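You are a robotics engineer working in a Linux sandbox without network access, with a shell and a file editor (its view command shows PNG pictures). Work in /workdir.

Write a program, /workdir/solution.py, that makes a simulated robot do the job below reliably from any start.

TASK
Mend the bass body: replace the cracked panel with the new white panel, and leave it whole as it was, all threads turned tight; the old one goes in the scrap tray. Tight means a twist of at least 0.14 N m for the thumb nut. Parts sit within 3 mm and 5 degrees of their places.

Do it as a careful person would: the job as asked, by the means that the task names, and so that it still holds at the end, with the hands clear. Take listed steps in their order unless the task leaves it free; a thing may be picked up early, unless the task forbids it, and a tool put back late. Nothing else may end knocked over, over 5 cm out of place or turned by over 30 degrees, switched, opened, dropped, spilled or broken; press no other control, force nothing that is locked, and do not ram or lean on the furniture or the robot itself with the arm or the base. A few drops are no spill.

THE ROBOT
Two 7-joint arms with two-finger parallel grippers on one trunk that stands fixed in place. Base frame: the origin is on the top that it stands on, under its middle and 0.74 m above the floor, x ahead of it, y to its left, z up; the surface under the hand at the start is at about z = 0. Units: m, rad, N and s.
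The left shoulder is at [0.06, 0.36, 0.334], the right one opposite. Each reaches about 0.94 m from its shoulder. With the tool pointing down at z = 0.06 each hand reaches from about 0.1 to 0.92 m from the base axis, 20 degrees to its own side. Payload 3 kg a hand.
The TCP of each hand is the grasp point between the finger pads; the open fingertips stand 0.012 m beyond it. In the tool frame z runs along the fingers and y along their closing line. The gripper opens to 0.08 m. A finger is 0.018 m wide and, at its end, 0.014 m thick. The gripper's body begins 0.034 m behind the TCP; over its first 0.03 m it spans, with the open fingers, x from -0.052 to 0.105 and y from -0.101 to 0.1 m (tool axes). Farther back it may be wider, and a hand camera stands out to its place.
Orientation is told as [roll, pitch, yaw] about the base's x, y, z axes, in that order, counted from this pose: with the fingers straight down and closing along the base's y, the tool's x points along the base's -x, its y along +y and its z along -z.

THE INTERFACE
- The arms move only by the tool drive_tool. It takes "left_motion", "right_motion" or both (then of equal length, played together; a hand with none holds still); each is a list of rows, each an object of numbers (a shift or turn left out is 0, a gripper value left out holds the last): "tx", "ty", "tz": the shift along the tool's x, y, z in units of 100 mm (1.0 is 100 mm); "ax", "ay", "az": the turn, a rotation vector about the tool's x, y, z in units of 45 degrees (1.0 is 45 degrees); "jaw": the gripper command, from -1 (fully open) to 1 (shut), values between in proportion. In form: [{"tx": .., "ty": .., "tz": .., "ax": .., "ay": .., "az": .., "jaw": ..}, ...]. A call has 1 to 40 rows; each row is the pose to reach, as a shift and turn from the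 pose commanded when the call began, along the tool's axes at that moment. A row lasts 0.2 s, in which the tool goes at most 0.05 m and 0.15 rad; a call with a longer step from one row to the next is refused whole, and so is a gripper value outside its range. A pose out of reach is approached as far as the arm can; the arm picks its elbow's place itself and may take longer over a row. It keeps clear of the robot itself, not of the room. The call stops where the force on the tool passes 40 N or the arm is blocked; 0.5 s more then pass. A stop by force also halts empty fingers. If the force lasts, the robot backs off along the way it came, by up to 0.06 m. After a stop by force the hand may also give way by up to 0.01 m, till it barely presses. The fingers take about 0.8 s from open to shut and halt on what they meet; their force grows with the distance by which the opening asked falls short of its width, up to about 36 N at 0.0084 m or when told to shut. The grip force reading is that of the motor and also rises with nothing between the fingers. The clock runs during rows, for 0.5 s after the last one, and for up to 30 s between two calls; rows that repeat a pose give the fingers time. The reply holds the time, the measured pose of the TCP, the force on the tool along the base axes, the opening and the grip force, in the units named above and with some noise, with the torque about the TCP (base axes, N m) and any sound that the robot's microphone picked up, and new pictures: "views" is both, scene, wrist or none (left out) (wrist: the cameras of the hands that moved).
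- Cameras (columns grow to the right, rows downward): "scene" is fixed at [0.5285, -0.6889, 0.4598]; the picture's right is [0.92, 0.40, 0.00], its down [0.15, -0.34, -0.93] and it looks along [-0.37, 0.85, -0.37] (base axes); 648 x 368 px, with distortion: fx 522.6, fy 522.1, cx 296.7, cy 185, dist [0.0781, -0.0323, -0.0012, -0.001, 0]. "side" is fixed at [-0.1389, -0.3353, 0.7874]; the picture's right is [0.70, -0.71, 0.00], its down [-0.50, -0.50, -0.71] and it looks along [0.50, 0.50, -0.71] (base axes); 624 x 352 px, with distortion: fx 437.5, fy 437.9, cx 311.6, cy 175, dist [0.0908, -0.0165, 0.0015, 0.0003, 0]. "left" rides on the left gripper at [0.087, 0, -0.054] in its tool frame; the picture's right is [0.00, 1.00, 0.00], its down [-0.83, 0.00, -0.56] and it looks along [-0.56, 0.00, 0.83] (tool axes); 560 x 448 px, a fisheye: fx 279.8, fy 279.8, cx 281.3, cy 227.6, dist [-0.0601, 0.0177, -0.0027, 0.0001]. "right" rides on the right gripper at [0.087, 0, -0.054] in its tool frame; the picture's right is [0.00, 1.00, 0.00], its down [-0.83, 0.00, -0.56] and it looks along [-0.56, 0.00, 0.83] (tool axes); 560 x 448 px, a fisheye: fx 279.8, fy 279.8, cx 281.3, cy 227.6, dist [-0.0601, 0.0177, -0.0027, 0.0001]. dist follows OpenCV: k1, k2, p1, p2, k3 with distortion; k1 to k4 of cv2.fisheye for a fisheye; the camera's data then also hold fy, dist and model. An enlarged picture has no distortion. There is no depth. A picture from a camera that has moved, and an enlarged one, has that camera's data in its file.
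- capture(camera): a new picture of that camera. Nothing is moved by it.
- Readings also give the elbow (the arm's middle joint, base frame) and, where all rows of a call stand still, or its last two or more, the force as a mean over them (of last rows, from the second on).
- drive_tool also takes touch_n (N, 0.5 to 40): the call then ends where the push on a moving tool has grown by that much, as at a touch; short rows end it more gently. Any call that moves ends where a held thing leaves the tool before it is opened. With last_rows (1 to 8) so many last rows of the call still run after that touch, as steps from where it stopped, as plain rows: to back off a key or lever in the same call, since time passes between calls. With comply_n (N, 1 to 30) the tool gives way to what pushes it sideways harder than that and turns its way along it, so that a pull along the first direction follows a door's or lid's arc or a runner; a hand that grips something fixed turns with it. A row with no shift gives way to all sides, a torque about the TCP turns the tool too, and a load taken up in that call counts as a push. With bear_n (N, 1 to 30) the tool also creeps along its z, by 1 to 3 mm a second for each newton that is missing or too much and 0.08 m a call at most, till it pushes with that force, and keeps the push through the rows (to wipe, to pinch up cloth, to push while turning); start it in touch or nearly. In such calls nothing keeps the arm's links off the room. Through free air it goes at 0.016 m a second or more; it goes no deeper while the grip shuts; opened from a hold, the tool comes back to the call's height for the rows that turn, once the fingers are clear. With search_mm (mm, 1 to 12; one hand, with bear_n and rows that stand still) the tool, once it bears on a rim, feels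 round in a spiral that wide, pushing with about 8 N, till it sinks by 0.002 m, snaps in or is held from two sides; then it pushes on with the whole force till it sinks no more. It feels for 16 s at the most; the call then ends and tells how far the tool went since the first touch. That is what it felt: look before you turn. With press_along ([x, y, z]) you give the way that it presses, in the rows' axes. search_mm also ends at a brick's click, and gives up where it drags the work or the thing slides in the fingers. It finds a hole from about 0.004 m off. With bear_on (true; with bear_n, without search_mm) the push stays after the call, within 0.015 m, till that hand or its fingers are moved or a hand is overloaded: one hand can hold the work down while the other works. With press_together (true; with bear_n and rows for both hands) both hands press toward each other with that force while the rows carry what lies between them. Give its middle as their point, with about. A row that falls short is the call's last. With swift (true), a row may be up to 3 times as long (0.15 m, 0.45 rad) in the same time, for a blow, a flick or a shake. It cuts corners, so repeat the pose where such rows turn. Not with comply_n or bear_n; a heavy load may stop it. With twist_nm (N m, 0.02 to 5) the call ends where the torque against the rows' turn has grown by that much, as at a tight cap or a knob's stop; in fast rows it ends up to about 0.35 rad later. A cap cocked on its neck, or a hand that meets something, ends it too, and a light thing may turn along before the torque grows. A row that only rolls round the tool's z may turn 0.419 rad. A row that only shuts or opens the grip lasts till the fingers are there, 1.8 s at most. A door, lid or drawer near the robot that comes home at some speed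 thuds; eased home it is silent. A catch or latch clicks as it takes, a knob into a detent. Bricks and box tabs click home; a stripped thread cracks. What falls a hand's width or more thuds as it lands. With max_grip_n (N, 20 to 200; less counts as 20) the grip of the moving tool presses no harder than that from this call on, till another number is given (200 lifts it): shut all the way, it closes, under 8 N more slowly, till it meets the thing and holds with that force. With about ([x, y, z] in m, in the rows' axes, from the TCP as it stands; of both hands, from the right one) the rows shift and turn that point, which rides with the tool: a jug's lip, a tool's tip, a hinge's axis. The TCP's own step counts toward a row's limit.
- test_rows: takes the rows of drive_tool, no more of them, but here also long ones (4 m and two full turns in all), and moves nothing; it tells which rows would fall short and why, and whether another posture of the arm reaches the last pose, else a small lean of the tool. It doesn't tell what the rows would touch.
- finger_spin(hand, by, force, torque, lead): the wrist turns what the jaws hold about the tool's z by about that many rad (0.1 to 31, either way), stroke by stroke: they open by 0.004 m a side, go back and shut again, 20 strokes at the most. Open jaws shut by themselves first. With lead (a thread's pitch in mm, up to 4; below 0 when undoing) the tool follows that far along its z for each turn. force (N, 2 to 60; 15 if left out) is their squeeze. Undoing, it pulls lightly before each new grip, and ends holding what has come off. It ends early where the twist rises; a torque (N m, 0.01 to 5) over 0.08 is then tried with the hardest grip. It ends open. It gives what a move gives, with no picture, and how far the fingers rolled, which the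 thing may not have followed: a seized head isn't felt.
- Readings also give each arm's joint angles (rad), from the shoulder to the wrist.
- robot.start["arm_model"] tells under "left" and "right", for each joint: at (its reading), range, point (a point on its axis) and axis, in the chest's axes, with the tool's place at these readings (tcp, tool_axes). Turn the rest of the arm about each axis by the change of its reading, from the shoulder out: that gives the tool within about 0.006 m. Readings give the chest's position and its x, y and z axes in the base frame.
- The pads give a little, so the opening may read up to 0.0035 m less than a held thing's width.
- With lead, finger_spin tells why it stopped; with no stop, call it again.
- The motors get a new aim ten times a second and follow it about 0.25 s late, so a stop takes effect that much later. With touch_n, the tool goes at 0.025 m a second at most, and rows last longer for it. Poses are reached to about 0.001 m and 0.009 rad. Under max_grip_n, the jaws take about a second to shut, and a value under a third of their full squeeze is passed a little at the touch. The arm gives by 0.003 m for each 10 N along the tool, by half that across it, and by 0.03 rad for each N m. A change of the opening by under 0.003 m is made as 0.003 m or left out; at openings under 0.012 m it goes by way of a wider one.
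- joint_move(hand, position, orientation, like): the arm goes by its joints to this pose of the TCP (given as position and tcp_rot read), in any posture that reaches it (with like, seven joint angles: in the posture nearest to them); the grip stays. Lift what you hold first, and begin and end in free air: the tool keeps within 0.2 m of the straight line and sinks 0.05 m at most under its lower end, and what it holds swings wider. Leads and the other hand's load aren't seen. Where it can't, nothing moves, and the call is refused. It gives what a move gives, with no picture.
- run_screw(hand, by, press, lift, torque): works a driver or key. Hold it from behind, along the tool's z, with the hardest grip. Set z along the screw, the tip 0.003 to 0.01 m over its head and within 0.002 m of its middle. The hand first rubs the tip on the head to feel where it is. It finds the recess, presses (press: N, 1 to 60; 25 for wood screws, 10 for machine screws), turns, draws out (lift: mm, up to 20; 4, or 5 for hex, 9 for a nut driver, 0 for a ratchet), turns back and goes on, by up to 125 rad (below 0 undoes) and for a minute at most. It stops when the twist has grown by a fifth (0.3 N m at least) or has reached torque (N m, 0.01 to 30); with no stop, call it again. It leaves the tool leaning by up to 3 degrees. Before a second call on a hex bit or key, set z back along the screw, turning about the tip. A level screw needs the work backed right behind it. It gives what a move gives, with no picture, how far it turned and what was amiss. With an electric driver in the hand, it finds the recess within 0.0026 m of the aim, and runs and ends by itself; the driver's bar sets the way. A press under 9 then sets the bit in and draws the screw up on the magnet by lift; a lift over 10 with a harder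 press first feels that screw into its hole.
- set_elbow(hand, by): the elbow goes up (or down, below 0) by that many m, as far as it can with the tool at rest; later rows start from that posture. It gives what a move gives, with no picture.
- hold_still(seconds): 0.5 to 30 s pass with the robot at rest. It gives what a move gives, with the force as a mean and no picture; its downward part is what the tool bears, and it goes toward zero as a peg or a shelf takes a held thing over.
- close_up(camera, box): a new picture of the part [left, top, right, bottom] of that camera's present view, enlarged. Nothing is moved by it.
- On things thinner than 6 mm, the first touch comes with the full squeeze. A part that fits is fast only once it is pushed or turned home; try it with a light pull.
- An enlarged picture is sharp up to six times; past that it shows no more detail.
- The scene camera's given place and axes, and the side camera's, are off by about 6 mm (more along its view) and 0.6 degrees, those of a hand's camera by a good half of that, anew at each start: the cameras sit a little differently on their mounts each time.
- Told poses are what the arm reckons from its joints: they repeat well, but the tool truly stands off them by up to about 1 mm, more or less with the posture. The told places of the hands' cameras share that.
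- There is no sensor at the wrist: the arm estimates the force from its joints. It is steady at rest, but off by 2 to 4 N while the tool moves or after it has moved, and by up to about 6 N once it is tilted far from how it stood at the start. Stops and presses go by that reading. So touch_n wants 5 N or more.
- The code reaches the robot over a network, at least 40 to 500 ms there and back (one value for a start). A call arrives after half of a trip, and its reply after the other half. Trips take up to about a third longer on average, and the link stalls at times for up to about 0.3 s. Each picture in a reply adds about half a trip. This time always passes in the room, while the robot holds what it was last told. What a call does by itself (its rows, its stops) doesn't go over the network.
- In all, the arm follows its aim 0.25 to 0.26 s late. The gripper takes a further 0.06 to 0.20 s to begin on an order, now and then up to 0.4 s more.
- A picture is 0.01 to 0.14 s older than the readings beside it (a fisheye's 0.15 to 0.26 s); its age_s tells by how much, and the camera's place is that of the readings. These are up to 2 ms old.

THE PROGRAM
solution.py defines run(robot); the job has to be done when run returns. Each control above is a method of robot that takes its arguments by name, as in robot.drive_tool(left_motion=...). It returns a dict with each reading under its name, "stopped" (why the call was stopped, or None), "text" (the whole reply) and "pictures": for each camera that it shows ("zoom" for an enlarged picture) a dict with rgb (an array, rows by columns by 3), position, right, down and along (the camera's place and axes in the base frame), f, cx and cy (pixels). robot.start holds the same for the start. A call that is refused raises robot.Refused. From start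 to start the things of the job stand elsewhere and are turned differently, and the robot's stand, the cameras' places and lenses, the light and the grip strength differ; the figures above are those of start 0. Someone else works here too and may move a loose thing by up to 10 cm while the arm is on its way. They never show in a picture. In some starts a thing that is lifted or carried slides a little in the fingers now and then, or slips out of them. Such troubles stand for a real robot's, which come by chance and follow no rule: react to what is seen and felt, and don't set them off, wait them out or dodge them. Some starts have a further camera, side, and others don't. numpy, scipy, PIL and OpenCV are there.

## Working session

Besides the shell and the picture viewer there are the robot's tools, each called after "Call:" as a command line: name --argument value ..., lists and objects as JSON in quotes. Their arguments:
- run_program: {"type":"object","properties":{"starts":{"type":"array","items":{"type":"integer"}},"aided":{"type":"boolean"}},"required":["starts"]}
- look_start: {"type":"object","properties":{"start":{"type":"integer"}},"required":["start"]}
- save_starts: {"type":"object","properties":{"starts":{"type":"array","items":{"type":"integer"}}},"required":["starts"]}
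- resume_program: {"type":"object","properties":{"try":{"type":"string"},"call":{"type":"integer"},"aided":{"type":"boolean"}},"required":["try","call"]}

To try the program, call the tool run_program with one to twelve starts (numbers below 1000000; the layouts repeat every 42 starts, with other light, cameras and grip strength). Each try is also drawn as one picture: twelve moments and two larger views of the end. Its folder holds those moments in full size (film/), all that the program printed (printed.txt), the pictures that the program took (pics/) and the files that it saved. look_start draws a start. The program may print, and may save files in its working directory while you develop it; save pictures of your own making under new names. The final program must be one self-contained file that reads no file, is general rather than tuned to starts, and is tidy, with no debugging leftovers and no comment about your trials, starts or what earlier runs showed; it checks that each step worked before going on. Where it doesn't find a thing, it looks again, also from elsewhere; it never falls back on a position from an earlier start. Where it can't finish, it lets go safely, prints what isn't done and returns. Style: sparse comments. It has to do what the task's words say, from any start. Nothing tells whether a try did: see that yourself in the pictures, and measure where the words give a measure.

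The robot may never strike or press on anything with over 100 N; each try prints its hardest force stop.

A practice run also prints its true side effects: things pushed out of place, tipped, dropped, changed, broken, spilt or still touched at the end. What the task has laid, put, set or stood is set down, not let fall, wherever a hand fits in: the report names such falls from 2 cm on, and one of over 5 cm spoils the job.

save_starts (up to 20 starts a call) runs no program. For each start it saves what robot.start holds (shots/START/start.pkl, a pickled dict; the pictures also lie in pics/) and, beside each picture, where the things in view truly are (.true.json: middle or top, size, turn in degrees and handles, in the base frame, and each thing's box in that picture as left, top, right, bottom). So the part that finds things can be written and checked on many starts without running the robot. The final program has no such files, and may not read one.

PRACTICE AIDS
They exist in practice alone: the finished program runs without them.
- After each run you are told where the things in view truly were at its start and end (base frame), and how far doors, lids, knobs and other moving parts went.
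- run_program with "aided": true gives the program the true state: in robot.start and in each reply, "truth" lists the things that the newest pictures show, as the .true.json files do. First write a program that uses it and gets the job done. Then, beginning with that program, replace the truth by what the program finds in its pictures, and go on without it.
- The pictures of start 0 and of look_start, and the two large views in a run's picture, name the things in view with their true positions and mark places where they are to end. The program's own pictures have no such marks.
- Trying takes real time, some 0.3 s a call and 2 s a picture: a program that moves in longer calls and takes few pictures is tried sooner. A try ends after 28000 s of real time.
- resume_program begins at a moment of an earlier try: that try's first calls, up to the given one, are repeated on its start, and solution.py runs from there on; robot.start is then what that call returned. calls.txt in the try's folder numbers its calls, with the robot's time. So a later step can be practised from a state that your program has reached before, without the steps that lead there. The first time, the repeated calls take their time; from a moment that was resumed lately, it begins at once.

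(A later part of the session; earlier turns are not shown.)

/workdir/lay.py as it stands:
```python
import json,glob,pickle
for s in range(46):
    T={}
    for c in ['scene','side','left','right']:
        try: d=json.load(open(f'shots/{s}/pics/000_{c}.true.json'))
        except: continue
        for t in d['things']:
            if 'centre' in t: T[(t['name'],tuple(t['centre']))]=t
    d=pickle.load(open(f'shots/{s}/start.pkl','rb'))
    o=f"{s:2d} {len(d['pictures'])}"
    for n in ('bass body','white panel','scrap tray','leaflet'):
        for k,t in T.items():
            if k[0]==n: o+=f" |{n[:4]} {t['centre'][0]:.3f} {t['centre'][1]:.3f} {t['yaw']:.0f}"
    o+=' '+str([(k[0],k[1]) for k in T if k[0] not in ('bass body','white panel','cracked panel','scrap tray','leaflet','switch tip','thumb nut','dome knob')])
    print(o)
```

```bash
cd /workdir && cat src/job.py
```

```text
BODY_TOP = 0.044
PANEL_MIDDLE = BODY_TOP + 0.004
TRAY_FLOOR = 0.004
GRIP = 0.014  # of the TCP over the foot of what it takes: the fingertips stay 2 mm clear
CLEAR = 0.083  # of a carried thing's foot over the posts
LOOK = 0.12
LEAD = 0.00125 / (2 * math.pi)
STROKE = 4.0
THREAD = 39.5  # rad from the seat till a nut is free
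TIGHT = 0.22
NUT_FREE = 0.0600  # foot of a nut that rests on its stud
PANEL_JAWS = 0.049
LOOSE = np.array([0.01, 0.01, 0.003, 0, 0, 0])
TILTED = np.array([0.01, 0.01, 0.005, 0.03, 0.03, 0.05])
IN_HAND = np.array([0.008, 0.0007, 0.004, 0.01, 0.1, 0.01])


class Part:
    """A control part: its post, the height of its foot when fitted, and its spot on the body (panel's axes)."""

    def __init__(self, shape, post, seat, spot):
        self.shape, self.post, self.seat, self.spot = shape, post, seat, spot
        self.width = 2 * shape.half[0] - 0.001
        self.place, self.dropped = None, False
        self.name = shape.name + (f' {post}' if post else '')


def over(place, yaw, z):
    """The pose that puts the hand's camera straight above a place."""
    return pose(at(place, z) + spin(yaw) @ [0.087, 0, 0], yaw)


class Job:
    def __init__(self, robot):
        self.left, self.right = Hand(robot, 'left'), Hand(robot, 'right')
        self.parts = [Part(TIP, 0, 0.057, (-0.040, -0.185)),
                      Part(KNOB, 1, 0.062, (0.005, -0.185)),
                      Part(KNOB, 2, 0.062, (0.050, -0.185)),
                      Part(KNOB, 3, 0.062, (0.095, -0.135)),
                      Part(NUT, 1, 0.052, (0.050, -0.135)),
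                      Part(NUT, 2, 0.052, (0.050, -0.085)),
                      Part(NUT, 3, 0.052, (0.095, -0.085))]
        self.panel = None  # on the body, as the left hand sees it
        self.slack = [np.zeros(3) for _ in POSTS]  # of each post in its hole
        self.posts = self.tray = None  # as the right hand sees them
        self.last_seen = {}

    # The body, for the left hand

    @property
    def yaw(self):
        return nearest(self.panel.yaw, -QUARTER, math.pi)

    def post(self, part):
        return self.panel.point(POSTS[part.post], 0, 0) + self.slack[part.post]

    def find_panel(self, shape):
        for middle in ([0.30, -0.08], [0.32, -0.22], [0.40, -0.05], [0.32, 0.05]):
            view = self.left.look(pose(at(middle, 0.30), -QUARTER))
            found = [fit([view], [guess], LEVEL)[0] for guess in search(view, shape, middle, (0.25, 0.25), PANEL_MIDDLE, 3)]
            for panel in sorted(found, key=lambda thing: -thing.sure):
                seen('find_panel', panel)  #DEV
                if panel.sure > 0.5:
                    yaw = nearest(panel.yaw, self.panel.yaw if self.panel else QUARTER, math.pi)
                    return Thing(shape, panel.place, spin(yaw))
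        raise Trouble(f'the {shape.name} was not found on the body')

    def calibrate(self, hand, panel, poses):
        """Learn how the hand's camera sits from looks at the panel from several sides."""
        views = [hand.look(p) for p in poses if hand.reaches([p])]
        (panel,), mount = fit(views, [panel], LEVEL, np.zeros(6), reaches=(24, 16, 12, 8, 5, 3, 2))
        seen('calibrate', panel); log('MOUNT', mount * 1000, len(views))  #DEV
        if len(views) < 3 or panel.sure < 0.6:
            raise Trouble(f'the {hand.side} camera could not be checked on the panel')
        hand.mount = mount
        return panel, views

    def survey(self):
        self.panel = self.find_panel(OLD_PANEL)
        yaws = self.yaw + np.array([QUARTER, 0, -QUARTER, -2.6])
        self.panel, views = self.calibrate(self.left, self.panel, [pose(at(self.panel.place, 0.15), y) for y in yaws])
        ends = fit(views, [Thing(TIP, self.panel.point(u, 0, 0.019)) for u in (POSTS[0], POSTS[-1])], UPRIGHT)
        if ends[1].sure > ends[0].sure:
            self.panel.axes = spin(self.panel.yaw + math.pi)
        self.left.move(pose(at(self.panel.place, 0.15), self.yaw))

    def watch_post(self, part, z, **args):
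        """Look at a post from close by, and follow the body if it has shifted."""
        for _ in range(2):
            view = self.left.look(pose(at(self.post(part), z) + spin(self.yaw) @ [0.04, 0, 0], self.yaw), **args)
            panel, = fit([view], [self.panel], LEVEL * [1, 1, 0, 0, 0, 0.1])
            seen('watch', panel)  #DEV
            if panel.sure > 0.6 and gap(panel.place, self.panel.place) < 0.004:
                self.panel = panel
                return view
            self.panel = self.find_panel(self.panel.shape)
            view = self.left.look(pose(at(self.panel.place, 0.15), self.yaw))
            self.panel, = fit([view], [self.panel], LEVEL)
        raise Trouble('the panel is not seen well on the body')

    # Loose control parts

    def inspect(self, part, guess):
        hand = self.left
        views = [hand.look(over(guess.place, self.yaw, LOOK), opening=part.width + 0.013)]
        thing, = fit(views, [guess], UPRIGHT)
        seen('inspect1', thing)  #DEV
        if thing.sure < 0.4:
            return None
        views.append(hand.look(pose(at(thing.place, LOOK), self.yaw)))
        thing, = fit(views, [thing], LOOSE)
        seen('inspect2', thing)  #DEV
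        return thing if thing.sure > 0.6 else None

    def find(self, part):
        standing = BODY_TOP + part.shape.half[2]
        thing = None if part.dropped else self.inspect(part, Thing(part.shape, at(part.place, standing)))
        others = [p.place for p in self.parts if p is not part and p.shape is part.shape and p.place is not None]
        for z, half in ((0.16, 0.09), (0.28, 0.2)):
            if thing:
                break
            view = self.left.look(pose(at(part.place, z), self.yaw))
            for guess in search(view, part.shape, part.place, (half, half), standing, 5):
                seen('cand', guess)  #DEV
                if not thing and all(gap(guess.place, other) > 0.015 for other in others):
                    thing = self.inspect(part, guess)
        if not thing:
            raise Trouble(f'the {part.name} was not found')
        part.place, part.dropped = thing.place, False
        return thing

    def take(self, part, place, foot):
        """Grip an upright part; tells how far its middle is from the TCP."""
        hand, grip = self.left, pose(at(place, foot + GRIP), self.yaw)
        hand.move(pose(at(place, max(foot + GRIP + 0.02, 0.097)), self.yaw), opening=part.width + 0.013)
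        hand.settle(raised(grip, 0.015))
        if hand.move(grip, step=0.005, touch=10) and hand.pose[2] > grip[2] + 0.002:
            raise Trouble(f'a finger met something at the {part.name}')
        across = axes_of(hand.aim)[:, 0]
        offset = across * ((place - hand.pose[:3]) @ across)
        hand.shut(part.width)
        return offset

    def stand(self, part):
        """Carry the held part to its spot on the body and set it down."""
        hand, spot = self.left, self.panel.point(*part.spot, 0)
        hand.move(pose(at(hand.aim, CLEAR + GRIP), self.yaw), step=0.01)
        hand.move(pose(at(spot, CLEAR + GRIP), self.yaw))
        hand.move(pose(at(spot, BODY_TOP + GRIP + 0.016), self.yaw))
        if not hand.move(pose(at(spot, BODY_TOP + GRIP - 0.006), self.yaw), step=0.002, touch=5):
            raise Trouble(f'the {part.name} found no rest')
        hand.open(part.width + 0.013)
        part.place, part.dropped = spot, False
        thing, = fit([hand.look(pose(at(spot, LOOK), self.yaw))],
                     [Thing(part.shape, at(spot, BODY_TOP + part.shape.half[2]))], UPRIGHT)
        seen('stood', thing)  #DEV
        if thing.sure < 0.5:
            part.dropped = True
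            raise Trouble(f'the {part.name} does not stand')
        part.place = thing.place

    # Threads

    def strokes(self, part, count, way):
        """Turn a nut stroke by stroke (way 1 tightens); tells whether it got tight."""
        hand, post = self.left, self.post(part)
        start = math.atan2(post[1] - 0.36, post[0] - 0.06) - 0.8 + way * STROKE / 2
        z = part.seat + GRIP + (way > 0) * STROKE * LEAD
        hand.open(0.031)
        hand.settle(pose(at(post, z), hand.aim[3]), step=0.005)
        for _ in range(count):
            hand.load = None
            hand.roll(hand.aim[3] - start, hand.aim[2] - z, before=[jaw(0.031)], after=[{}, {}, jaw(0)])
            if abs(hand.opening - part.width) > 0.003:
                raise Trouble(f'the fingers do not hold the {part.name}')
            if hand.roll(way * STROKE, way * STROKE * LEAD, **({'twist_nm': 0.25} if way > 0 else {})):
                return True
        return False

    def unscrew(self, part):
        hand = self.left
        for count in (math.ceil(THREAD / STROKE), 1, 2, 4, 6):
            self.strokes(part, count, -1)
            hand.roll(hand.aim[3] - self.yaw + 1.5, hand.aim[2] - NUT_FREE - GRIP, before=[jaw(0.031)], after=[{}])
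            hand.shut(part.width)
            hand.roll(-1.5, -1.5 * LEAD)
            if not hand.move(raised(hand.aim, 0.008), step=0.002, touch=9):
                return
        raise Trouble(f'the {part.name} does not come off')

    def screw_on(self, part):
        hand = self.left
        self.strokes(part, int(THREAD / STROKE - 0.7), 1)
        for _ in range(3):
            hand.open(0.031)
            hand.roll(hand.aim[3] - self.yaw)
            hand.settle(pose(at(self.post(part), part.seat + GRIP + 0.002), self.yaw), step=0.005)
            stopped = hand.call('finger_spin', hand='left', by=10, force=15, torque=TIGHT, lead=1.25)
            hand.aim = hand.pose
            hand.open(0.034)
            if 'torque asked' in (stopped or ''):
                hand.move(pose(at(hand.aim, LOOK), hand.aim[3]))
                hand.roll(hand.aim[3] - self.yaw)
                return
        raise Trouble(f'the {part.name} does not get tight')

    # Control parts off and on

    def take_off(self, part):
        hand = self.left
        if part.place is not None:
            thing = self.find(part)
            self.take(part, thing.place, thing.place[2] - part.shape.half[2])
            return self.stand(part)
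        view = self.watch_post(part, LOOK, opening=part.width + 0.013)
        if part.shape is NUT:
            hand.move(pose(at(self.post(part), CLEAR + GRIP), self.yaw))
            self.unscrew(part)
        else:
            thing, = fit([view], [Thing(part.shape, at(self.post(part), part.seat + part.shape.half[2]))], UPRIGHT)
            seen('on post', thing)  #DEV
            if thing.sure < 0.5:
                raise Trouble(f'the {part.name} is not on its post')
            self.slack[part.post] += at(thing.place - self.post(part), 0)
            self.take(part, thing.place, part.seat)
        hand.move(pose(at(hand.aim, CLEAR + GRIP - 0.005), hand.aim[3]), step=0.005)
        self.stand(part)

    def thread_on(self, part, offset):
        """Lower the held part onto its post, feeling for the bore along the one way it can slide in the fingers."""
        hand = self.left
        hand.move(pose(at(hand.aim, CLEAR + GRIP), self.yaw), step=0.015)
        self.watch_post(part, CLEAR + GRIP)
        entered = (NUT_FREE + 0.007 if part.shape is NUT else 0.067) + GRIP
        end = (NUT_FREE - 0.006 if part.shape is NUT else part.seat + 0.002) + GRIP
        for shift in (0, 0.0015, -0.0015, 0.003, -0.003):
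            place = self.post(part) - offset + spin(self.yaw) @ [shift, 0, 0]
            hand.settle(pose(at(place, CLEAR + GRIP - 0.003), self.yaw))
            hand.move(pose(at(place, end), self.yaw), step=0.002, touch=6)
            log('THREAD', part.name, shift, hand.pose[2], entered)  #DEV
            if hand.pose[2] < entered:
                return
            hand.move(pose(at(hand.aim, CLEAR + GRIP - 0.003), self.yaw))
        raise Trouble(f'the {part.name} does not go onto its post')

    def press(self, part):
        hand = self.left
        for force in (22, 30):
            hand.move(pose(at(hand.aim, part.seat + GRIP - 0.02), self.yaw), step=0.002, touch=force)
            if 'snap' in hand.reply['text']:
                hand.open(part.width + 0.013)
                hand.move(pose(at(hand.aim, LOOK), self.yaw))
                return
        raise Trouble(f'the {part.name} does not snap home')

    def fitted(self, part):
        """The part as seen on its post from two sides, or None."""
        views = [self.watch_post(part, LOOK), self.left.look(pose(at(self.post(part), LOOK) - spin(self.yaw) @ [0.01, 0, 0], self.yaw))]
        thing, = fit(views, [Thing(part.shape, at(self.post(part), part.seat + part.shape.half[2]))], LOOSE)
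        seen('fitted', thing)  #DEV
        return thing if thing.sure > 0.5 and gap(thing.place, self.post(part)) < 0.004 else None

    def put_on(self, part):
        thing = self.find(part)
        self.thread_on(part, self.take(part, thing.place, thing.place[2] - part.shape.half[2]))
        if part.shape is NUT:
            self.screw_on(part)
        else:
            self.press(part)
        part.place = None
        thing = self.fitted(part)
        if not thing or thing.place[2] - part.shape.half[2] > part.seat + 0.002:
            raise Trouble(f'the {part.name} is not seated')
        if part.shape is NUT:
            self.slack[part.post] += at(thing.place - self.post(part), 0)
            self.slack[0] = self.slack[part.post].copy()

    # The panels, for the right hand

    def locate(self, shape, heights):
        """Find the tray or a loose panel from high up."""
        hand, near = self.right, self.last_seen.get(shape, self.posts.point(0.3, -0.03, 0))
        for shift in ((0, -0.04), (0.05, 0.06), (0, -0.18), (0.1, -0.1)):
            stand = pose([max(near[0] + shift[0], 0.32), near[1] + shift[1], 0.32], QUARTER)
            if not hand.reaches([stand]):
                continue
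            view, found = hand.look(stand), []
            for z in heights:
                for guess in search(view, shape, near, (0.22, 0.2), z, 2):
                    guess.holes = POSTS if shape is not TRAY else ()
                    found += fit([view], [guess], LEVEL + [0, 0, 0.003, 0, 0, 0] * np.array(shape is not TRAY))
            best = max(found, key=lambda thing: thing.sure, default=None)
            seen('locate', best)  #DEV
            if best and best.sure > 0.5:
                self.last_seen[shape] = best.place
                return Thing(shape, best.place, spin(nearest(best.yaw, QUARTER, math.pi)), best.holes)
        raise Trouble(f'the {shape.name} was not found')

    def holding(self, panel, along):
        """The tool's pose on a panel, so far along it from its middle."""
        return pose_of(panel.point(along, 0, GRIP - 0.004), panel.axes @ DOWN, QUARTER)

    def choose_hold(self, panel, goal):
        hand = self.right
        for along in sorted(np.arange(-0.06, 0.061, 0.012), key=abs):
            ends = [self.holding(panel, along), self.holding(goal, along)]
            path = [pose(at(p, z), p[3], p[4:]) for p in ends for z in (0.14, p[2] - 0.004, 0.14)]
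            if all(gap(p, (0.06, -0.36)) > 0.31 for p in ends) and hand.reaches(path):
                return along
        raise Trouble(f'the {panel.shape.name} is out of reach')

    def take_panel(self, panel, goal, play):
        """Look closely at a panel, grip it where both it and its goal are in reach, and tell how it sits in the tool."""
        hand, along, views = self.right, self.choose_hold(panel, goal), []
        for height in (0.11, 0.045):
            grip = self.holding(panel, along)
            views.append(hand.look(raised(grip, height), opening=PANEL_JAWS))
            before, (panel,) = panel, fit(views, [panel], play, reaches=(14, 9, 5, 3, 2))
            seen('take_panel', panel)  #DEV
            if panel.sure < 0.6 or gap(panel.place, before.place) > 0.008:
                raise Trouble(f'the {panel.shape.name} is not where it was')
        grip = self.holding(panel, along)
        hand.settle(raised(grip, 0.018))
        if hand.move(grip, step=0.005, touch=10) and hand.pose[2] > grip[2] + 0.002:
            raise Trouble(f'a finger met something at the {panel.shape.name}')
        hand.shut(0.042)
        return panel, Thing(panel.shape, [along, 0, GRIP - 0.004], DOWN, POSTS)

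    def watch_held(self, held, to):
        """Go to a pose and measure there how the panel sits in the tool."""
        view = self.right.look(to)
        now = self.right.pose
        axes = axes_of(now)
        guess = Thing(held.shape, now[:3] + axes @ held.place, axes @ held.axes, POSTS)
        best, = fit([view], [guess], IN_HAND, reaches=(16, 9, 5, 3, 2))
        if best.sure < 0.8:
            tries = [guess.shifted(np.array([u, 0, 0, 0, b, 0])) for u in (0, -0.008, 0.008, -0.016, 0.016) for b in (0, -0.15, 0.15)]
            best = max([best] + [fit([view], [t], IN_HAND, reaches=(16, 9, 5, 3, 2))[0] for t in tries], key=lambda t: t.sure)
        seen('held', best)  #DEV
        if best.sure < 0.5:
            raise Trouble(f'the {held.shape.name} is not seen well in the hand')
        return view, Thing(held.shape, axes.T @ (best.place - now[:3]), axes.T @ best.axes, POSTS)

    def placing(self, held, goal):
        """The tool's pose that brings the held panel to its goal."""
        axes = goal.axes @ held.axes.T
        return pose_of(goal.place - axes @ held.place, axes, QUARTER)

    def in_tray(self, level=0):
        return Thing(OLD_PANEL, at(self.tray.place, TRAY_FLOOR + 0.004 + 0.008 * level), self.tray.axes, POSTS)

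    def lay_in_tray(self, held, level=0):
        hand = self.right
        view, held = self.watch_held(held, raised(self.placing(held, self.in_tray(level)), max(hand.aim[2] - 0.018, 0.05)))
        tray, = fit([view], [self.tray], LEVEL)
        seen('tray', tray)  #DEV
        if tray.sure < 0.35 or gap(tray.place, self.tray.place) > 0.006:
            tray = self.locate(TRAY, [0.0125])
        self.tray = tray
        down = self.placing(held, self.in_tray(level))
        hand.move(raised(down, 0.04))
        if not hand.move(raised(down, -0.008), step=0.003, touch=6) or hand.pose[2] > down[2] + 0.006:
            raise Trouble(f'the {held.shape.name} does not reach the floor of the tray')
        hand.open(PANEL_JAWS)
        view = hand.look(raised(hand.aim, 0.11))
        goal = self.in_tray(level)
        panel, = fit([view], [Thing(held.shape, goal.place, goal.axes, POSTS)], TILTED, reaches=(14, 9, 5, 3, 2))
        seen('laid', panel)  #DEV
        self.last_seen[held.shape] = panel.place
        if panel.sure < 0.5 or np.linalg.norm(panel.place - goal.place) > 0.015:
            raise Trouble(f'the {held.shape.name} does not lie in the tray')

    def ready_right(self):
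        near = self.panel.place + [0.045, 0.045, 0]
        self.right.move(pose(at(near, 0.25), 0))
        panel = Thing(OLD_PANEL, self.panel.place, spin(nearest(self.panel.yaw, QUARTER, math.pi)))
        poses = [pose(at(near, 0.16), panel.yaw + a) for a in (-QUARTER, 0, QUARTER)]
        self.posts, _ = self.calibrate(self.right, panel, poses + [over(panel.place, panel.yaw, 0.15)])

    def scrap_old_panel(self):
        hand = self.right
        self.tray = self.locate(TRAY, [0.0125])
        if OLD_PANEL in self.last_seen:
            _, held = self.take_panel(self.locate(OLD_PANEL, [0.004, 0.025, PANEL_MIDDLE]), self.in_tray(), TILTED)
        else:
            self.posts, held = self.take_panel(self.posts, self.in_tray(), LEVEL)
        self.last_seen[OLD_PANEL] = hand.aim[:3]
        hand.move(pose(at(hand.aim, CLEAR + GRIP), hand.aim[3]), step=0.005)
        self.lay_in_tray(held)

    def fit_new_panel(self):
        hand = self.right
        _, held = self.take_panel(self.locate(NEW_PANEL, [0.012, PANEL_MIDDLE]), self.posts, TILTED)
        hand.move(pose(at(hand.aim, CLEAR + GRIP), hand.aim[3]), step=0.01)
        hover = CLEAR - BODY_TOP
        for shift in ((0, 0), (0, 0), (0.001, 0), (-0.001, 0), (0, 0.001), (0, -0.001), (0.003, 0), (-0.003, 0)):
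            _, held = self.watch_held(held, raised(self.placing(held, self.posts), hover))
            down = self.placing(held, self.posts.shifted(np.array([*shift, 0, 0, 0, 0])))
            hand.settle(raised(down, hover - 0.004))
            hand.move(raised(down, -0.006), step=0.002, touch=7)
            log('INSERT', shift, hand.pose[2] - down[2])  #DEV
            if hand.pose[2] < down[2] + 0.003:
                break
            hand.move(raised(down, hover), step=0.01)
        else:
            raise Trouble('the white panel does not go over the posts')
        hand.open(PANEL_JAWS + 0.004)
        views = [hand.look(raised(hand.aim, 0.045)), hand.look(raised(hand.aim, 0.06))]
        panel, = fit(views, [Thing(NEW_PANEL, self.posts.place, self.posts.axes)], TILTED)
        seen('mounted', panel)  #DEV
        if panel.sure < 0.6 or np.linalg.norm(panel.place - self.posts.place) > 0.003:
            raise Trouble('the white panel does not lie on the body')
        self.panel.shape = NEW_PANEL

    # The whole job

    def rest(self, hand):
        hand.move(pose(at(hand.aim, 0.36), hand.aim[3]))
        if hand is self.right:
            hand.move(pose([0.45, -0.48, 0.36], 0))
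        else:
            hand.move(pose([0.42, 0.30, 0.38], 0))
            hand.move(pose([0.15, 0.78, 0.38], 0.8))

    def attempt(self, hand, step, *part):
        for _ in range(3):
            try:
                return step(*part)
            except Trouble as trouble:
                log('TROUBLE', step.__name__, trouble)  #DEV
                last = trouble
                if isinstance(trouble, Slipped):
                    if part:
                        part[0].place, part[0].dropped = hand.aim[:3], True
                    else:
                        self.last_seen[OLD_PANEL if step == self.scrap_old_panel else NEW_PANEL] = hand.aim[:3]
                if hand.load and part:
                    self.stand(*part)
                elif hand.load:
                    raise
                hand.open(hand.opening + 0.008)
                hand.move(pose(at(hand.aim, max(hand.aim[2], LOOK)), hand.aim[3]))
        raise last

    def do(self):
        left, right = self.left, self.right
        left.move(pose(at(left.aim, 0.36), left.aim[3]))
        self.rest(right)
        self.attempt(left, self.survey)
        for part in self.parts:
            self.attempt(left, self.take_off, part)
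        self.rest(left)
        for step in (self.ready_right, self.scrap_old_panel, self.fit_new_panel):
            self.attempt(right, step)
        self.rest(right)
        left.move(pose([0.42, 0.30, 0.38], 0))
        left.move(pose(at(self.panel.place, 0.25), self.yaw))
        self.slack = [np.zeros(3) for _ in POSTS]
        for part in reversed(self.parts):
            self.attempt(left, self.put_on, part)
        left.move(pose(at(left.aim, 0.3), left.aim[3]))


def run(robot):
    try:
        Job(robot).do()
        print('Done.')
    except Trouble as trouble:
        print('Not done:', trouble)
```

```bash
cd /workdir && ls runs | tail -8; grep -n "TROUBLE\|THREAD\|INSERT" runs/020_start11/log.txt; L=$(grep -n TROUBLE runs/020_start11/log.txt | head -1 | cut -d: -f1); sed -n "$((L-32)),$((L+22))p" runs/020_start11/log.txt | cut -c1-260
```

```text
018_start40
018_start6
018_start8
019_start8
020_start11
020_start19
020_start29
020_start6
244:INSERT (0, 0) 0.0008
270:THREAD thumb nut 3 0 0.0717 0.081
281:TROUBLE put_on the left hand met something
310:TROUBLE put_on the thumb nut 3 was not found
339:TROUBLE put_on the thumb nut 3 was not found
  #214 t437.0 r [0.2542, -0.0484, 0.3601] [1.569, 0.0, 0.0] F [0.4, 1.6, -1.1] Mz 0.12 op 0.0533 0.1   
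  #215 t440.5 r [0.4502, -0.4807, 0.3602] [0.0, 0.0, 0.001] F [1.5, 0.1, 2.5] Mz 0.05 op 0.0533 0.0   
  #216 t444.3 l [0.4184, 0.2983, 0.3779] [0.002, 0.011, 0.004] F [-1.8, -0.5, 0.7] Mz -0.07 op 0.0334 0.1   
  #217 t447.4 l [0.2519, -0.0133, 0.2462] [-1.576, 0.009, 0.004] F [-0.4, 2.2, 1.3] Mz -0.17 op 0.0334 0.1   
  #218 t449.4 l [0.3374, -0.0057, 0.1161] [-1.571, 0.003, 0.001] F [-0.9, 0.0, 2.6] Mz -0.09 op 0.0334 0.1 wrist   
SEE inspect1 thumb nut [0.3402, 0.0822, 0.048] yaw 0.0 tilt 0 sure 1.0 sw 0.6 err [0.2, 0.2, 0.0] true yaw 127.0 tilt 0
  #219 t451.0 l [0.3376, 0.082, 0.1174] [-1.573, 0.003, 0.001] F [1.1, -1.0, 0.2] Mz -0.1 op 0.0334 0.0 wrist   
SEE inspect2 thumb nut [0.3402, 0.0822, 0.0489] yaw 0.0 tilt 0 sure 0.98 sw 0.45 err [0.2, 0.2, 0.9] true yaw 127.0 tilt 0
  #220 t451.9 l [0.338, 0.0815, 0.0941] [-1.573, 0.005, 0.001] F [-0.5, 0.5, 1.1] Mz -0.06 op 0.0334 0.1   
  #221 t452.9 l [0.3375, 0.0827, 0.0712] [-1.571, 0.005, 0.001] F [1.8, 0.1, 2.9] Mz -0.08 op 0.0334 0.1   
  #222 t454.0 l [0.3375, 0.0827, 0.0712] [-1.571, 0.005, 0.001] F [1.8, 0.2, 2.8] Mz -0.07 op 0.0334 0.2   
  #223 t455.2 l [0.3375, 0.0827, 0.0712] [-1.571, 0.005, 0.001] F [1.8, 0.1, 2.9] Mz -0.08 op 0.0334 0.1   
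  #224 t456.4 l [0.3375, 0.0826, 0.0566] [-1.571, 0.005, 0.001] F [-1.2, 1.4, 4.5] Mz -0.2 op 0.0334 0.0 10   
  #225 t457.5 l [0.3375, 0.0826, 0.0566] [-1.571, 0.003, 0.001] F [-0.8, -0.8, 0.0] Mz -0.27 op 0.0203 34.2   
  #226 t458.7 l [0.3377, 0.0823, 0.0938] [-1.571, 0.003, 0.001] F [0.4, -0.6, 0.7] Mz -0.02 op 0.0203 33.8   HELD thumb nut [0, 0, 8] y126 t0
  #227 t460.5 l [0.2517, 0.0196, 0.0941] [-1.571, 0.003, 0.001] F [0.3, -0.6, 0.1] Mz -0.16 op 0.0203 34.0 wrist   HELD thumb nut [-1, 0, 8] y126 t0
SEE watch white panel [0.255, -0.0112, 0.048] yaw 89.8 tilt 0 sure 1.0 sw 0.26 err [-0.0, -0.2, 0.0] true yaw -90.0 tilt 0
  #228 t461.7 l [0.2524, 0.0619, 0.091] [-1.573, 0.005, 0.001] F [0.6, -1.9, 1.9] Mz -0.05 op 0.0203 34.5   HELD thumb nut [-1, 0, 8] y126 t0
  #229 t462.9 l [0.2525, 0.0617, 0.091] [-1.571, 0.003, 0.001] F [0.4, -1.9, 1.8] Mz -0.05 op 0.0203 34.1   HELD thumb nut [-1, 0, 8] y126 t0
  #230 t464.1 l [0.2525, 0.0617, 0.091] [-1.571, 0.003, 0.001] F [0.3, -2.0, 1.9] Mz -0.06 op 0.0203 33.7   HELD thumb nut [-1, 0, 8] y126 t0
  #231 t467.0 l [0.2533, 0.061, 0.0717] [-1.578, 0.003, -0.002] F [4.7, -5.0, -4.7] Mz 0.02 op 0.0203 34.0 6 stopped in row 12 (left hand): the force on the tool changed by as much as was asked; the   HELD thumb nut [-1, 0, 8] y125 t0
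THREAD thumb nut 3 0 0.0717 0.081
  #232 t468.0 l [0.2529, 0.0612, 0.072] [-1.578, 0.003, -0.0] F [1.2, -2.1, -0.2] Mz 0.05 op 0.0313 0.2   
  #233 t469.1 l [0.2532, 0.0616, 0.0674] [-1.578, 0.003, -0.0] F [-0.5, -1.1, -0.1] Mz 0.1 op 0.0313 0.1   
  #234 t470.3 l [0.2533, 0.0616, 0.0675] [-1.578, 0.003, -0.0] F [-0.7, -1.1, -0.1] Mz 0.1 op 0.0313 0.0   
  #235 t471.5 l [0.2543, 0.061, 0.0675] [-1.578, 0.003, -0.0] F [-1.1, -0.1, 0.6] Mz 0.15 op 0.0313 0.0   
  #236 t474.3 l [0.2548, 0.0604, 0.0665] [0.208, -0.002, 0.002] F [0.1, -1.7, 2.4] Mz 0.05 op 0.0205 33.9   
  #237 t476.9 l [0.2526, 0.0613, 0.066] [-3.794, 0.003, 0.003] F [-3.4, -1.2, 3.7] Mz -0.03 op 0.0205 33.9 0.25   
  #238 t481.4 l [0.2545, 0.0609, 0.0669] [0.208, 0.002, 0.0] F [0.2, -1.0, -0.5] Mz 0.14 op 0.0211 34.0   
  #239 t483.9 l [0.2533, 0.0619, 0.0662] [-3.798, 0.003, 0.0] F [-2.4, -2.8, 1.9] Mz -0.19 op 0.021 34.4 0.25   
  #240 t488.1 l [0.2543, 0.061, 0.0664] [0.215, 0.0, 0.0] F [-1.0, -2.2, 0.7] Mz -0.17 op 0.0209 33.9   
  #241 t489.8 l [0.2541, 0.0605, 0.0662] [-0.913, 0.0, 0.0] F [0.1, 0.1, 2.3] Mz -0.05 op 0.0209 34.0 0.25 stopped in row 4 (left hand): the torque grew by the amount asked; the commanded pose is n  
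TROUBLE put_on the left hand met something
  #242 t490.7 l [0.2541, 0.0605, 0.0662] [-0.913, 0.0, 0.0] F [-0.5, 0.1, 2.3] Mz -0.12 op 0.0289 0.2   
  #243 t491.7 l [0.2541, 0.0605, 0.1206] [-0.913, -0.003, 0.0] F [-0.2, 0.3, -1.4] Mz -0.15 op 0.0289 0.0   
  #244 t493.9 l [0.3401, -0.0041, 0.1201] [-1.573, 0.0, 0.0] F [-2.5, -1.0, 0.1] Mz 0.01 op 0.0338 0.1 wrist   
SEE inspect1 thumb nut [0.3402, 0.0822, 0.048] yaw 0.0 tilt 0 sure 0.0 sw 0.0 err [2.2, 44.2, 0.0] true yaw 126.0 tilt 0
  #245 t495.5 l [0.3401, 0.0815, 0.1601] [-1.573, 0.0, 0.0] F [-0.7, -1.6, -0.8] Mz -0.2 op 0.0338 0.1 wrist   
SEE cand thumb nut [0.3914, 0.0344, 0.048] yaw 0.0 tilt 0 sure 0.83 sw 0 err [1.4, -3.6, 0.0] true yaw 119.0 tilt 0
SEE cand thumb nut [0.3389, 0.0344, 0.048] yaw 0.0 tilt 0 sure 0.81 sw 0 err [0.9, -3.6, 0.0] true yaw 126.0 tilt 0
SEE cand thumb nut [0.2444, 0.0494, 0.048] yaw 0.0 tilt 0 sure 0.65 sw 0 err [-9.6, -11.6, -14.0] true yaw -41.0 tilt 0
  #246 t497.6 l [0.244, -0.0375, 0.1199] [-1.573, 0.0, 0.0] F [-0.4, -1.7, 1.2] Mz -0.01 op 0.0338 0.0 wrist   
SEE inspect1 thumb nut [0.2442, 0.0521, 0.048] yaw 0.0 tilt 0 sure 0.16 sw 0.01 err [-9.8, -8.9, -14.0] true yaw -41.0 tilt 0
SEE cand thumb nut [0.3224, 0.1889, 0.048] yaw 0.0 tilt 0 sure 0.43 sw 0 err [68.4, 127.9, -14.0] true yaw -41.0 tilt 0
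  #247 t499.6 l [0.3223, 0.1016, 0.1202] [-1.573, 0.0, 0.0] F [0.0, -2.9, 1.0] Mz -0.03 op 0.0338 0.0 wrist   
SEE inspect1 thumb nut [0.322, 0.1919, 0.048] yaw 0.0 tilt 0 sure 0.09 sw -0.05 err [68.0, 130.9, -14.0] true yaw -41.0 tilt 0
SEE cand thumb nut [0.3749, 0.1844, 0.048] yaw 0.0 tilt 0 sure 0.37 sw 0 err [-15.1, 146.4, 0.0] true yaw 119.0 tilt 0
  #248 t501.0 l [0.375, 0.098, 0.1199] [-1.573, 0.0, 0.0] F [-2.0, -1.9, -0.6] Mz -0.15 op 0.0338 0.0 wrist   
SEE inspect1 thumb nut [0.3807, 0.1841, 0.048] yaw 0.0 tilt 0 sure 0.1 sw -0.0 err [-9.3, 146.1, 0.0] true yaw 119.0 tilt 0
  #249 t503.0 l [0.3399, 0.082, 0.2803] [-1.573, 0.0, 0.0] F [-0.9, -2.0, 1.3] Mz -0.26 op 0.0338 0.1 wrist   
SEE cand thumb nut [0.3909, 0.0354, 0.048] yaw 0.0 tilt 0 sure 0.8 sw 0 err [0.9, -2.6, 0.0] true yaw 119.0 tilt 0
SEE cand thumb nut [0.3384, 0.0354, 0.048] yaw 0.0 tilt 0 sure 0.66 sw 0 err [0.4, -2.6, 0.0] true yaw 126.0 tilt 0
SEE cand thumb nut [0.2484, 0.0534, 0.048] yaw 0.0 tilt 0 sure 0.57 sw 0 err [-5.6, -7.6, -14.0] true yaw -41.0 tilt 0
  #250 t505.6 l [0.2478, -0.0333, 0.1199] [-1.573, 0.0, 0.0] F [-0.3, -1.0, 0.3] Mz -0.05 op 0.0338 0.1 wrist   
SEE inspect1 thumb nut [0.247, 0.0517, 0.048] yaw 0.0 tilt 0 sure 0.07 sw -0.02 err [-7.0, -9.3, -14.0] true yaw -41.0 tilt 0
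```

```bash
cd /workdir && tail -30 runs/020_start29/log.txt | cut -c1-260; python3 lay.py 2>/dev/null | head -50
```

```text
  #201 test right hand would fall short: row 1, 2, 3, 4 (row 1: the arm would meet the other arm; short by 0.154 m and 0.07 rad; another posture of the arm reache
TROUBLE fit_new_panel the white panel is out of reach
  #202 t428.9 r [0.3201, 0.198, 0.3199] [1.573, -0.0, 0.002] F [1.4, -0.1, -1.1] Mz 0.01 op 0.0572 0.1   
  #203 t429.7 r [0.3201, 0.198, 0.3199] [1.573, -0.0, 0.002] F [1.3, 0.0, -1.1] Mz 0.01 op 0.0572 0.1   
  #204 test every row is in reach
  #205 t431.0 r [0.32, 0.201, 0.32] [1.573, -0.0, 0.002] F [0.7, 0.1, -0.7] Mz 0.11 op 0.0572 0.1 wrist   
SEE locate white panel [0.1719, 0.2414, 0.0107] yaw 83.7 tilt 0 sure 1.0 sw 0.24 err [-0.1, 0.4, -1.3] true yaw -96.0 tilt 0
  #206 test right hand would fall short: row 1, 2, 3, 4 (row 1: the arm would meet the other arm; short by 0.115 m and 0.07 rad; another posture of the arm reache
  #207 test right hand would fall short: row 1, 2, 3, 4 (row 1: the arm would meet the other arm; short by 0.128 m and 0.07 rad; another posture of the arm reache
  #208 test right hand would fall short: row 1, 2, 3 (row 1: the arm would meet the other arm; short by 0.049 m and 0.017 rad; another posture of the arm reaches 
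  #209 test right hand would fall short: row 1, 2, 3, 4 (row 1: the arm would meet the other arm; short by 0.137 m and 0.07 rad; another posture of the arm reache
  #210 test right hand would fall short: row 1, 2, 3, 4 (row 1: the arm would meet the other arm; short by 0.143 m and 0.07 rad; another posture of the arm reache
  #211 test right hand would fall short: row 1, 2, 3, 4 (row 1: the arm would meet the other arm; short by 0.149 m and 0.07 rad; another posture of the arm reache
  #212 test right hand would fall short: row 1, 2, 3, 4 (row 1: the arm would meet the other arm; short by 0.156 m and 0.07 rad; another posture of the arm reache
TROUBLE fit_new_panel the white panel is out of reach
  #213 t434.3 r [0.32, 0.201, 0.3199] [1.573, -0.0, 0.003] F [0.8, 0.1, -0.6] Mz 0.12 op 0.0652 0.1   
  #214 t435.2 r [0.32, 0.201, 0.3199] [1.573, -0.0, 0.002] F [0.8, 0.3, -0.7] Mz 0.11 op 0.0652 0.0   
  #215 test every row is in reach
  #216 t436.5 r [0.32, 0.201, 0.3199] [1.573, -0.0, 0.002] F [1.0, 0.1, -0.7] Mz 0.11 op 0.0652 0.1 wrist   
SEE locate white panel [0.1718, 0.2415, 0.0104] yaw 83.7 tilt 0 sure 1.0 sw 0.24 err [-0.2, 0.5, -1.6] true yaw -96.0 tilt 0
  #217 test right hand would fall short: row 1, 2, 3, 4 (row 1: the arm would meet the other arm; short by 0.117 m and 0.07 rad; another posture of the arm reache
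  #218 test right hand would fall short: row 1, 2, 3, 4 (row 1: the arm would meet the other arm; short by 0.128 m and 0.07 rad; another posture of the arm reache
  #219 test right hand would fall short: row 1, 2, 3 (row 1: the arm would meet the other arm; short by 0.049 m and 0.017 rad; another posture of the arm reaches 
  #220 test right hand would fall short: row 1, 2, 3, 4 (row 1: the arm would meet the other arm; short by 0.137 m and 0.07 rad; another posture of the arm reache
  #221 test right hand would fall short: row 1, 2, 3, 4 (row 1: the arm would meet the other arm; short by 0.144 m and 0.07 rad; another posture of the arm reache
  #222 test right hand would fall short: row 1, 2, 3, 4 (row 1: the arm would meet the other arm; short by 0.151 m and 0.07 rad; another posture of the arm reache
  #223 test right hand would fall short: row 1, 2, 3, 4 (row 1: the arm would meet the other arm; short by 0.156 m and 0.07 rad; another posture of the arm reache
TROUBLE fit_new_panel the white panel is out of reach
  #224 t439.7 r [0.3207, 0.2015, 0.3197] [1.572, 0.004, -0.005] F [1.0, -0.5, -0.7] Mz 0.0 op 0.0732 0.0   
  #225 t440.4 r [0.3207, 0.2015, 0.3197] [1.572, 0.004, -0.005] F [1.0, -0.3, -0.7] Mz 0.01 op 0.0732 0.0   
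 0 4 |bass 0.349 -0.190 -90 |whit 0.223 0.175 -90 |scra 0.344 0.195 -84 |leaf 0.546 0.256 -90 []
 1 4 |bass 0.349 -0.190 -90 |whit 0.223 0.175 -90 |scra 0.380 0.199 -88 |leaf 0.563 0.259 -90 []
 2 4 |bass 0.349 -0.190 -90 |whit 0.223 0.175 -90 |scra 0.349 0.208 -90 |leaf 0.556 0.265 -85 []
 3 4 |bass 0.399 -0.090 -90 |whit 0.273 0.275 -90 |scra 0.401 0.322 -104 |leaf 0.618 0.371 -89 []
 4 4 |bass 0.399 -0.140 -90 |whit 0.270 0.226 -97 |scra 0.431 0.233 -92 |leaf 0.627 0.310 -90 []
 5 4 |bass 0.399 -0.190 -90 |whit 0.273 0.175 -90 |scra 0.392 0.223 -103 |leaf 0.602 0.270 -91 []
 6 4 |bass 0.399 -0.090 -90 |whit 0.273 0.275 -90 |scra 0.395 0.333 -74 |leaf 0.627 0.360 -90 []
 7 4 |bass 0.399 -0.240 -90 |whit 0.273 0.127 -91 |scra 0.393 0.180 -105 |leaf 0.612 0.211 -89 [('patch plug', (0.341, -0.671, 0.007))]
 8 4 |bass 0.349 -0.190 -90 |whit 0.223 0.175 -90 |scra 0.365 0.216 -108 |leaf 0.577 0.260 -90 []
 9 4 |bass 0.349 -0.240 -90 |whit 0.223 0.125 -90 |scra 0.364 0.162 -84 |leaf 0.565 0.209 -88 [('patch plug', (0.291, -0.671, 0.007))]
10 4 |bass 0.349 -0.240 -90 |whit 0.223 0.125 -90 |scra 0.357 0.147 -87 |leaf 0.583 0.209 -89 [('patch plug', (0.291, -0.671, 0.007)), ('patch plug', (0.249, -0.671, 0.007))]
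11 4 |bass 0.349 -0.090 -90 |whit 0.223 0.275 -90 |scra 0.314 0.284 -89 |leaf 0.561 0.361 -90 []
12 4 |bass 0.349 -0.190 -90 |whit 0.223 0.175 -90 |scra 0.331 0.189 -83 |leaf 0.559 0.267 -92 []
13 4 |bass 0.299 -0.190 -90 |whit 0.173 0.175 -90 |scra 0.285 0.228 -91 |leaf 0.501 0.266 -87 []
14 4 |bass 0.399 -0.240 -90 |whit 0.273 0.125 -90 |scra 0.406 0.146 -104 |leaf 0.623 0.208 -93 [('patch plug', (0.341, -0.671, 0.007))]
15 4 |bass 0.349 -0.190 -90 |whit 0.223 0.175 -90 |scra 0.344 0.199 -81 |leaf 0.550 0.262 -87 []
16 4 |bass 0.299 -0.190 -90 |whit 0.173 0.175 -90 |scra 0.306 0.216 -99 |leaf 0.504 0.254 -93 []
17 4 |bass 0.349 -0.190 -90 |whit 0.223 0.175 -90 |scra 0.342 0.200 -86 |leaf 0.545 0.263 -85 []
18 4 |bass 0.349 -0.190 -90 |whit 0.223 0.175 -90 |scra 0.367 0.217 -83 |leaf 0.562 0.257 -89 []
19 4 |bass 0.299 -0.190 -90 |whit 0.173 0.175 -90 |scra 0.265 0.200 -90 |leaf 0.520 0.263 -93 []
20 4 |bass 0.399 -0.140 -90 |whit 0.273 0.225 -90 |scra 0.386 0.269 -76 |leaf 0.624 0.321 -90 []
21 4 |bass 0.349 -0.090 -90 |whit 0.224 0.277 -91 |scra 0.321 0.295 -86 |leaf 0.567 0.367 -93 []
22 4 |bass 0.349 -0.190 -90 |whit 0.223 0.175 -90 |scra 0.330 0.197 -82 |leaf 0.566 0.269 -92 []
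23 4 |bass 0.349 -0.190 -90 |whit 0.223 0.175 -90 |scra 0.340 0.231 -96 |leaf 0.555 0.267 -88 []
24 4 |bass 0.349 -0.240 -90 |whit 0.223 0.125 -90 |scra 0.322 0.160 -93 |leaf 0.571 0.213 -89 [('patch plug', (0.291, -0.671, 0.007)), ('patch plug', (0.249, -0.671, 0.007)), ('power plug', (0.207, -0.678, 0.006))]
25 4 |bass 0.399 -0.190 -90 |whit 0.273 0.175 -90 |scra 0.398 0.195 -107 |leaf 0.615 0.254 -95 []
26 4 |bass 0.349 -0.190 -90 |whit 0.223 0.175 -90 |scra 0.329 0.217 -82 |leaf 0.561 0.266 -87 []
27 4 |bass 0.399 -0.240 -90 |whit 0.273 0.125 -90 |scra 0.397 0.180 -92 |leaf 0.627 0.210 -90 [('patch plug', (0.341, -0.671, 0.007)), ('patch plug', (0.299, -0.671, 0.007))]
28 4 |bass 0.349 -0.240 -90 |whit 0.223 0.125 -90 |scra 0.316 0.131 -90 |leaf 0.558 0.210 -89 [('patch plug', (0.291, -0.671, 0.007))]
29 4 |bass 0.299 -0.140 -90 |whit 0.172 0.241 -96 |scra 0.323 0.256 -98 |leaf 0.514 0.306 -92 []
30 4 |bass 0.349 -0.240 -90 |whit 0.223 0.125 -90 |scra 0.347 0.139 -95 |leaf 0.554 0.217 -92 [('patch plug', (0.291, -0.671, 0.007)), ('patch plug', (0.249, -0.671, 0.007))]
31 4 |bass 0.399 -0.240 -90 |whit 0.273 0.125 -90 |scra 0.426 0.184 -76 |leaf 0.627 0.210 -90 []
32 4 |bass 0.399 -0.090 -90 |whit 0.273 0.275 -90 |scra 0.391 0.329 -100 |leaf 0.604 0.371 -90 []
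33 4 |bass 0.399 -0.190 -90 |whit 0.273 0.175 -90 |scra 0.418 0.216 -83 |leaf 0.607 0.260 -89 []
34 4 |bass 0.399 -0.190 -90 |whit 0.273 0.175 -90 |scra 0.422 0.198 -94 |leaf 0.603 0.268 -92 []
35 4 |bass 0.399 -0.240 -90 |whit 0.273 0.125 -90 |scra 0.417 0.148 -88 |leaf 0.602 0.207 -92 []
36 4 |bass 0.349 -0.190 -90 |whit 0.223 0.175 -90 |scra 0.347 0.205 -92 |leaf 0.536 0.260 -87 []
37 4 |bass 0.349 -0.190 -90 |whit 0.218 0.192 -92 |scra 0.342 0.203 -91 |leaf 0.553 0.262 -90 []
38 4 |bass 0.299 -0.140 -90 |whit 0.173 0.225 -90 |scra 0.341 0.241 -93 |leaf 0.516 0.311 -89 []
39 4 |bass 0.349 -0.190 -90 |whit 0.223 0.175 -90 |leaf 0.558 0.268 -93 []
40 4 |bass 0.349 -0.090 -90 |whit 0.223 0.275 -90 |scra 0.360 0.332 -97 |leaf 0.566 0.361 -93 []
41 4 |bass 0.349 -0.190 -90 |whit 0.223 0.175 -90 |scra 0.341 0.228 -100 |leaf 0.547 0.269 -91 []
42 4 |bass 0.349 -0.190 -90 |whit 0.223 0.175 -90 |scra 0.344 0.196 -84 |leaf 0.546 0.256 -90 []
43 4 |bass 0.349 -0.190 -90 |whit 0.223 0.175 -90 |scra 0.380 0.200 -88 |leaf 0.563 0.259 -90 []
44 4 |bass 0.349 -0.190 -90 |whit 0.223 0.175 -90 |scra 0.349 0.208 -90 |leaf 0.556 0.265 -85 []
45 4 |bass 0.399 -0.090 -90 |whit 0.273 0.275 -90 |scra 0.401 0.322 -104 |leaf 0.618 0.371 -89 []
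```

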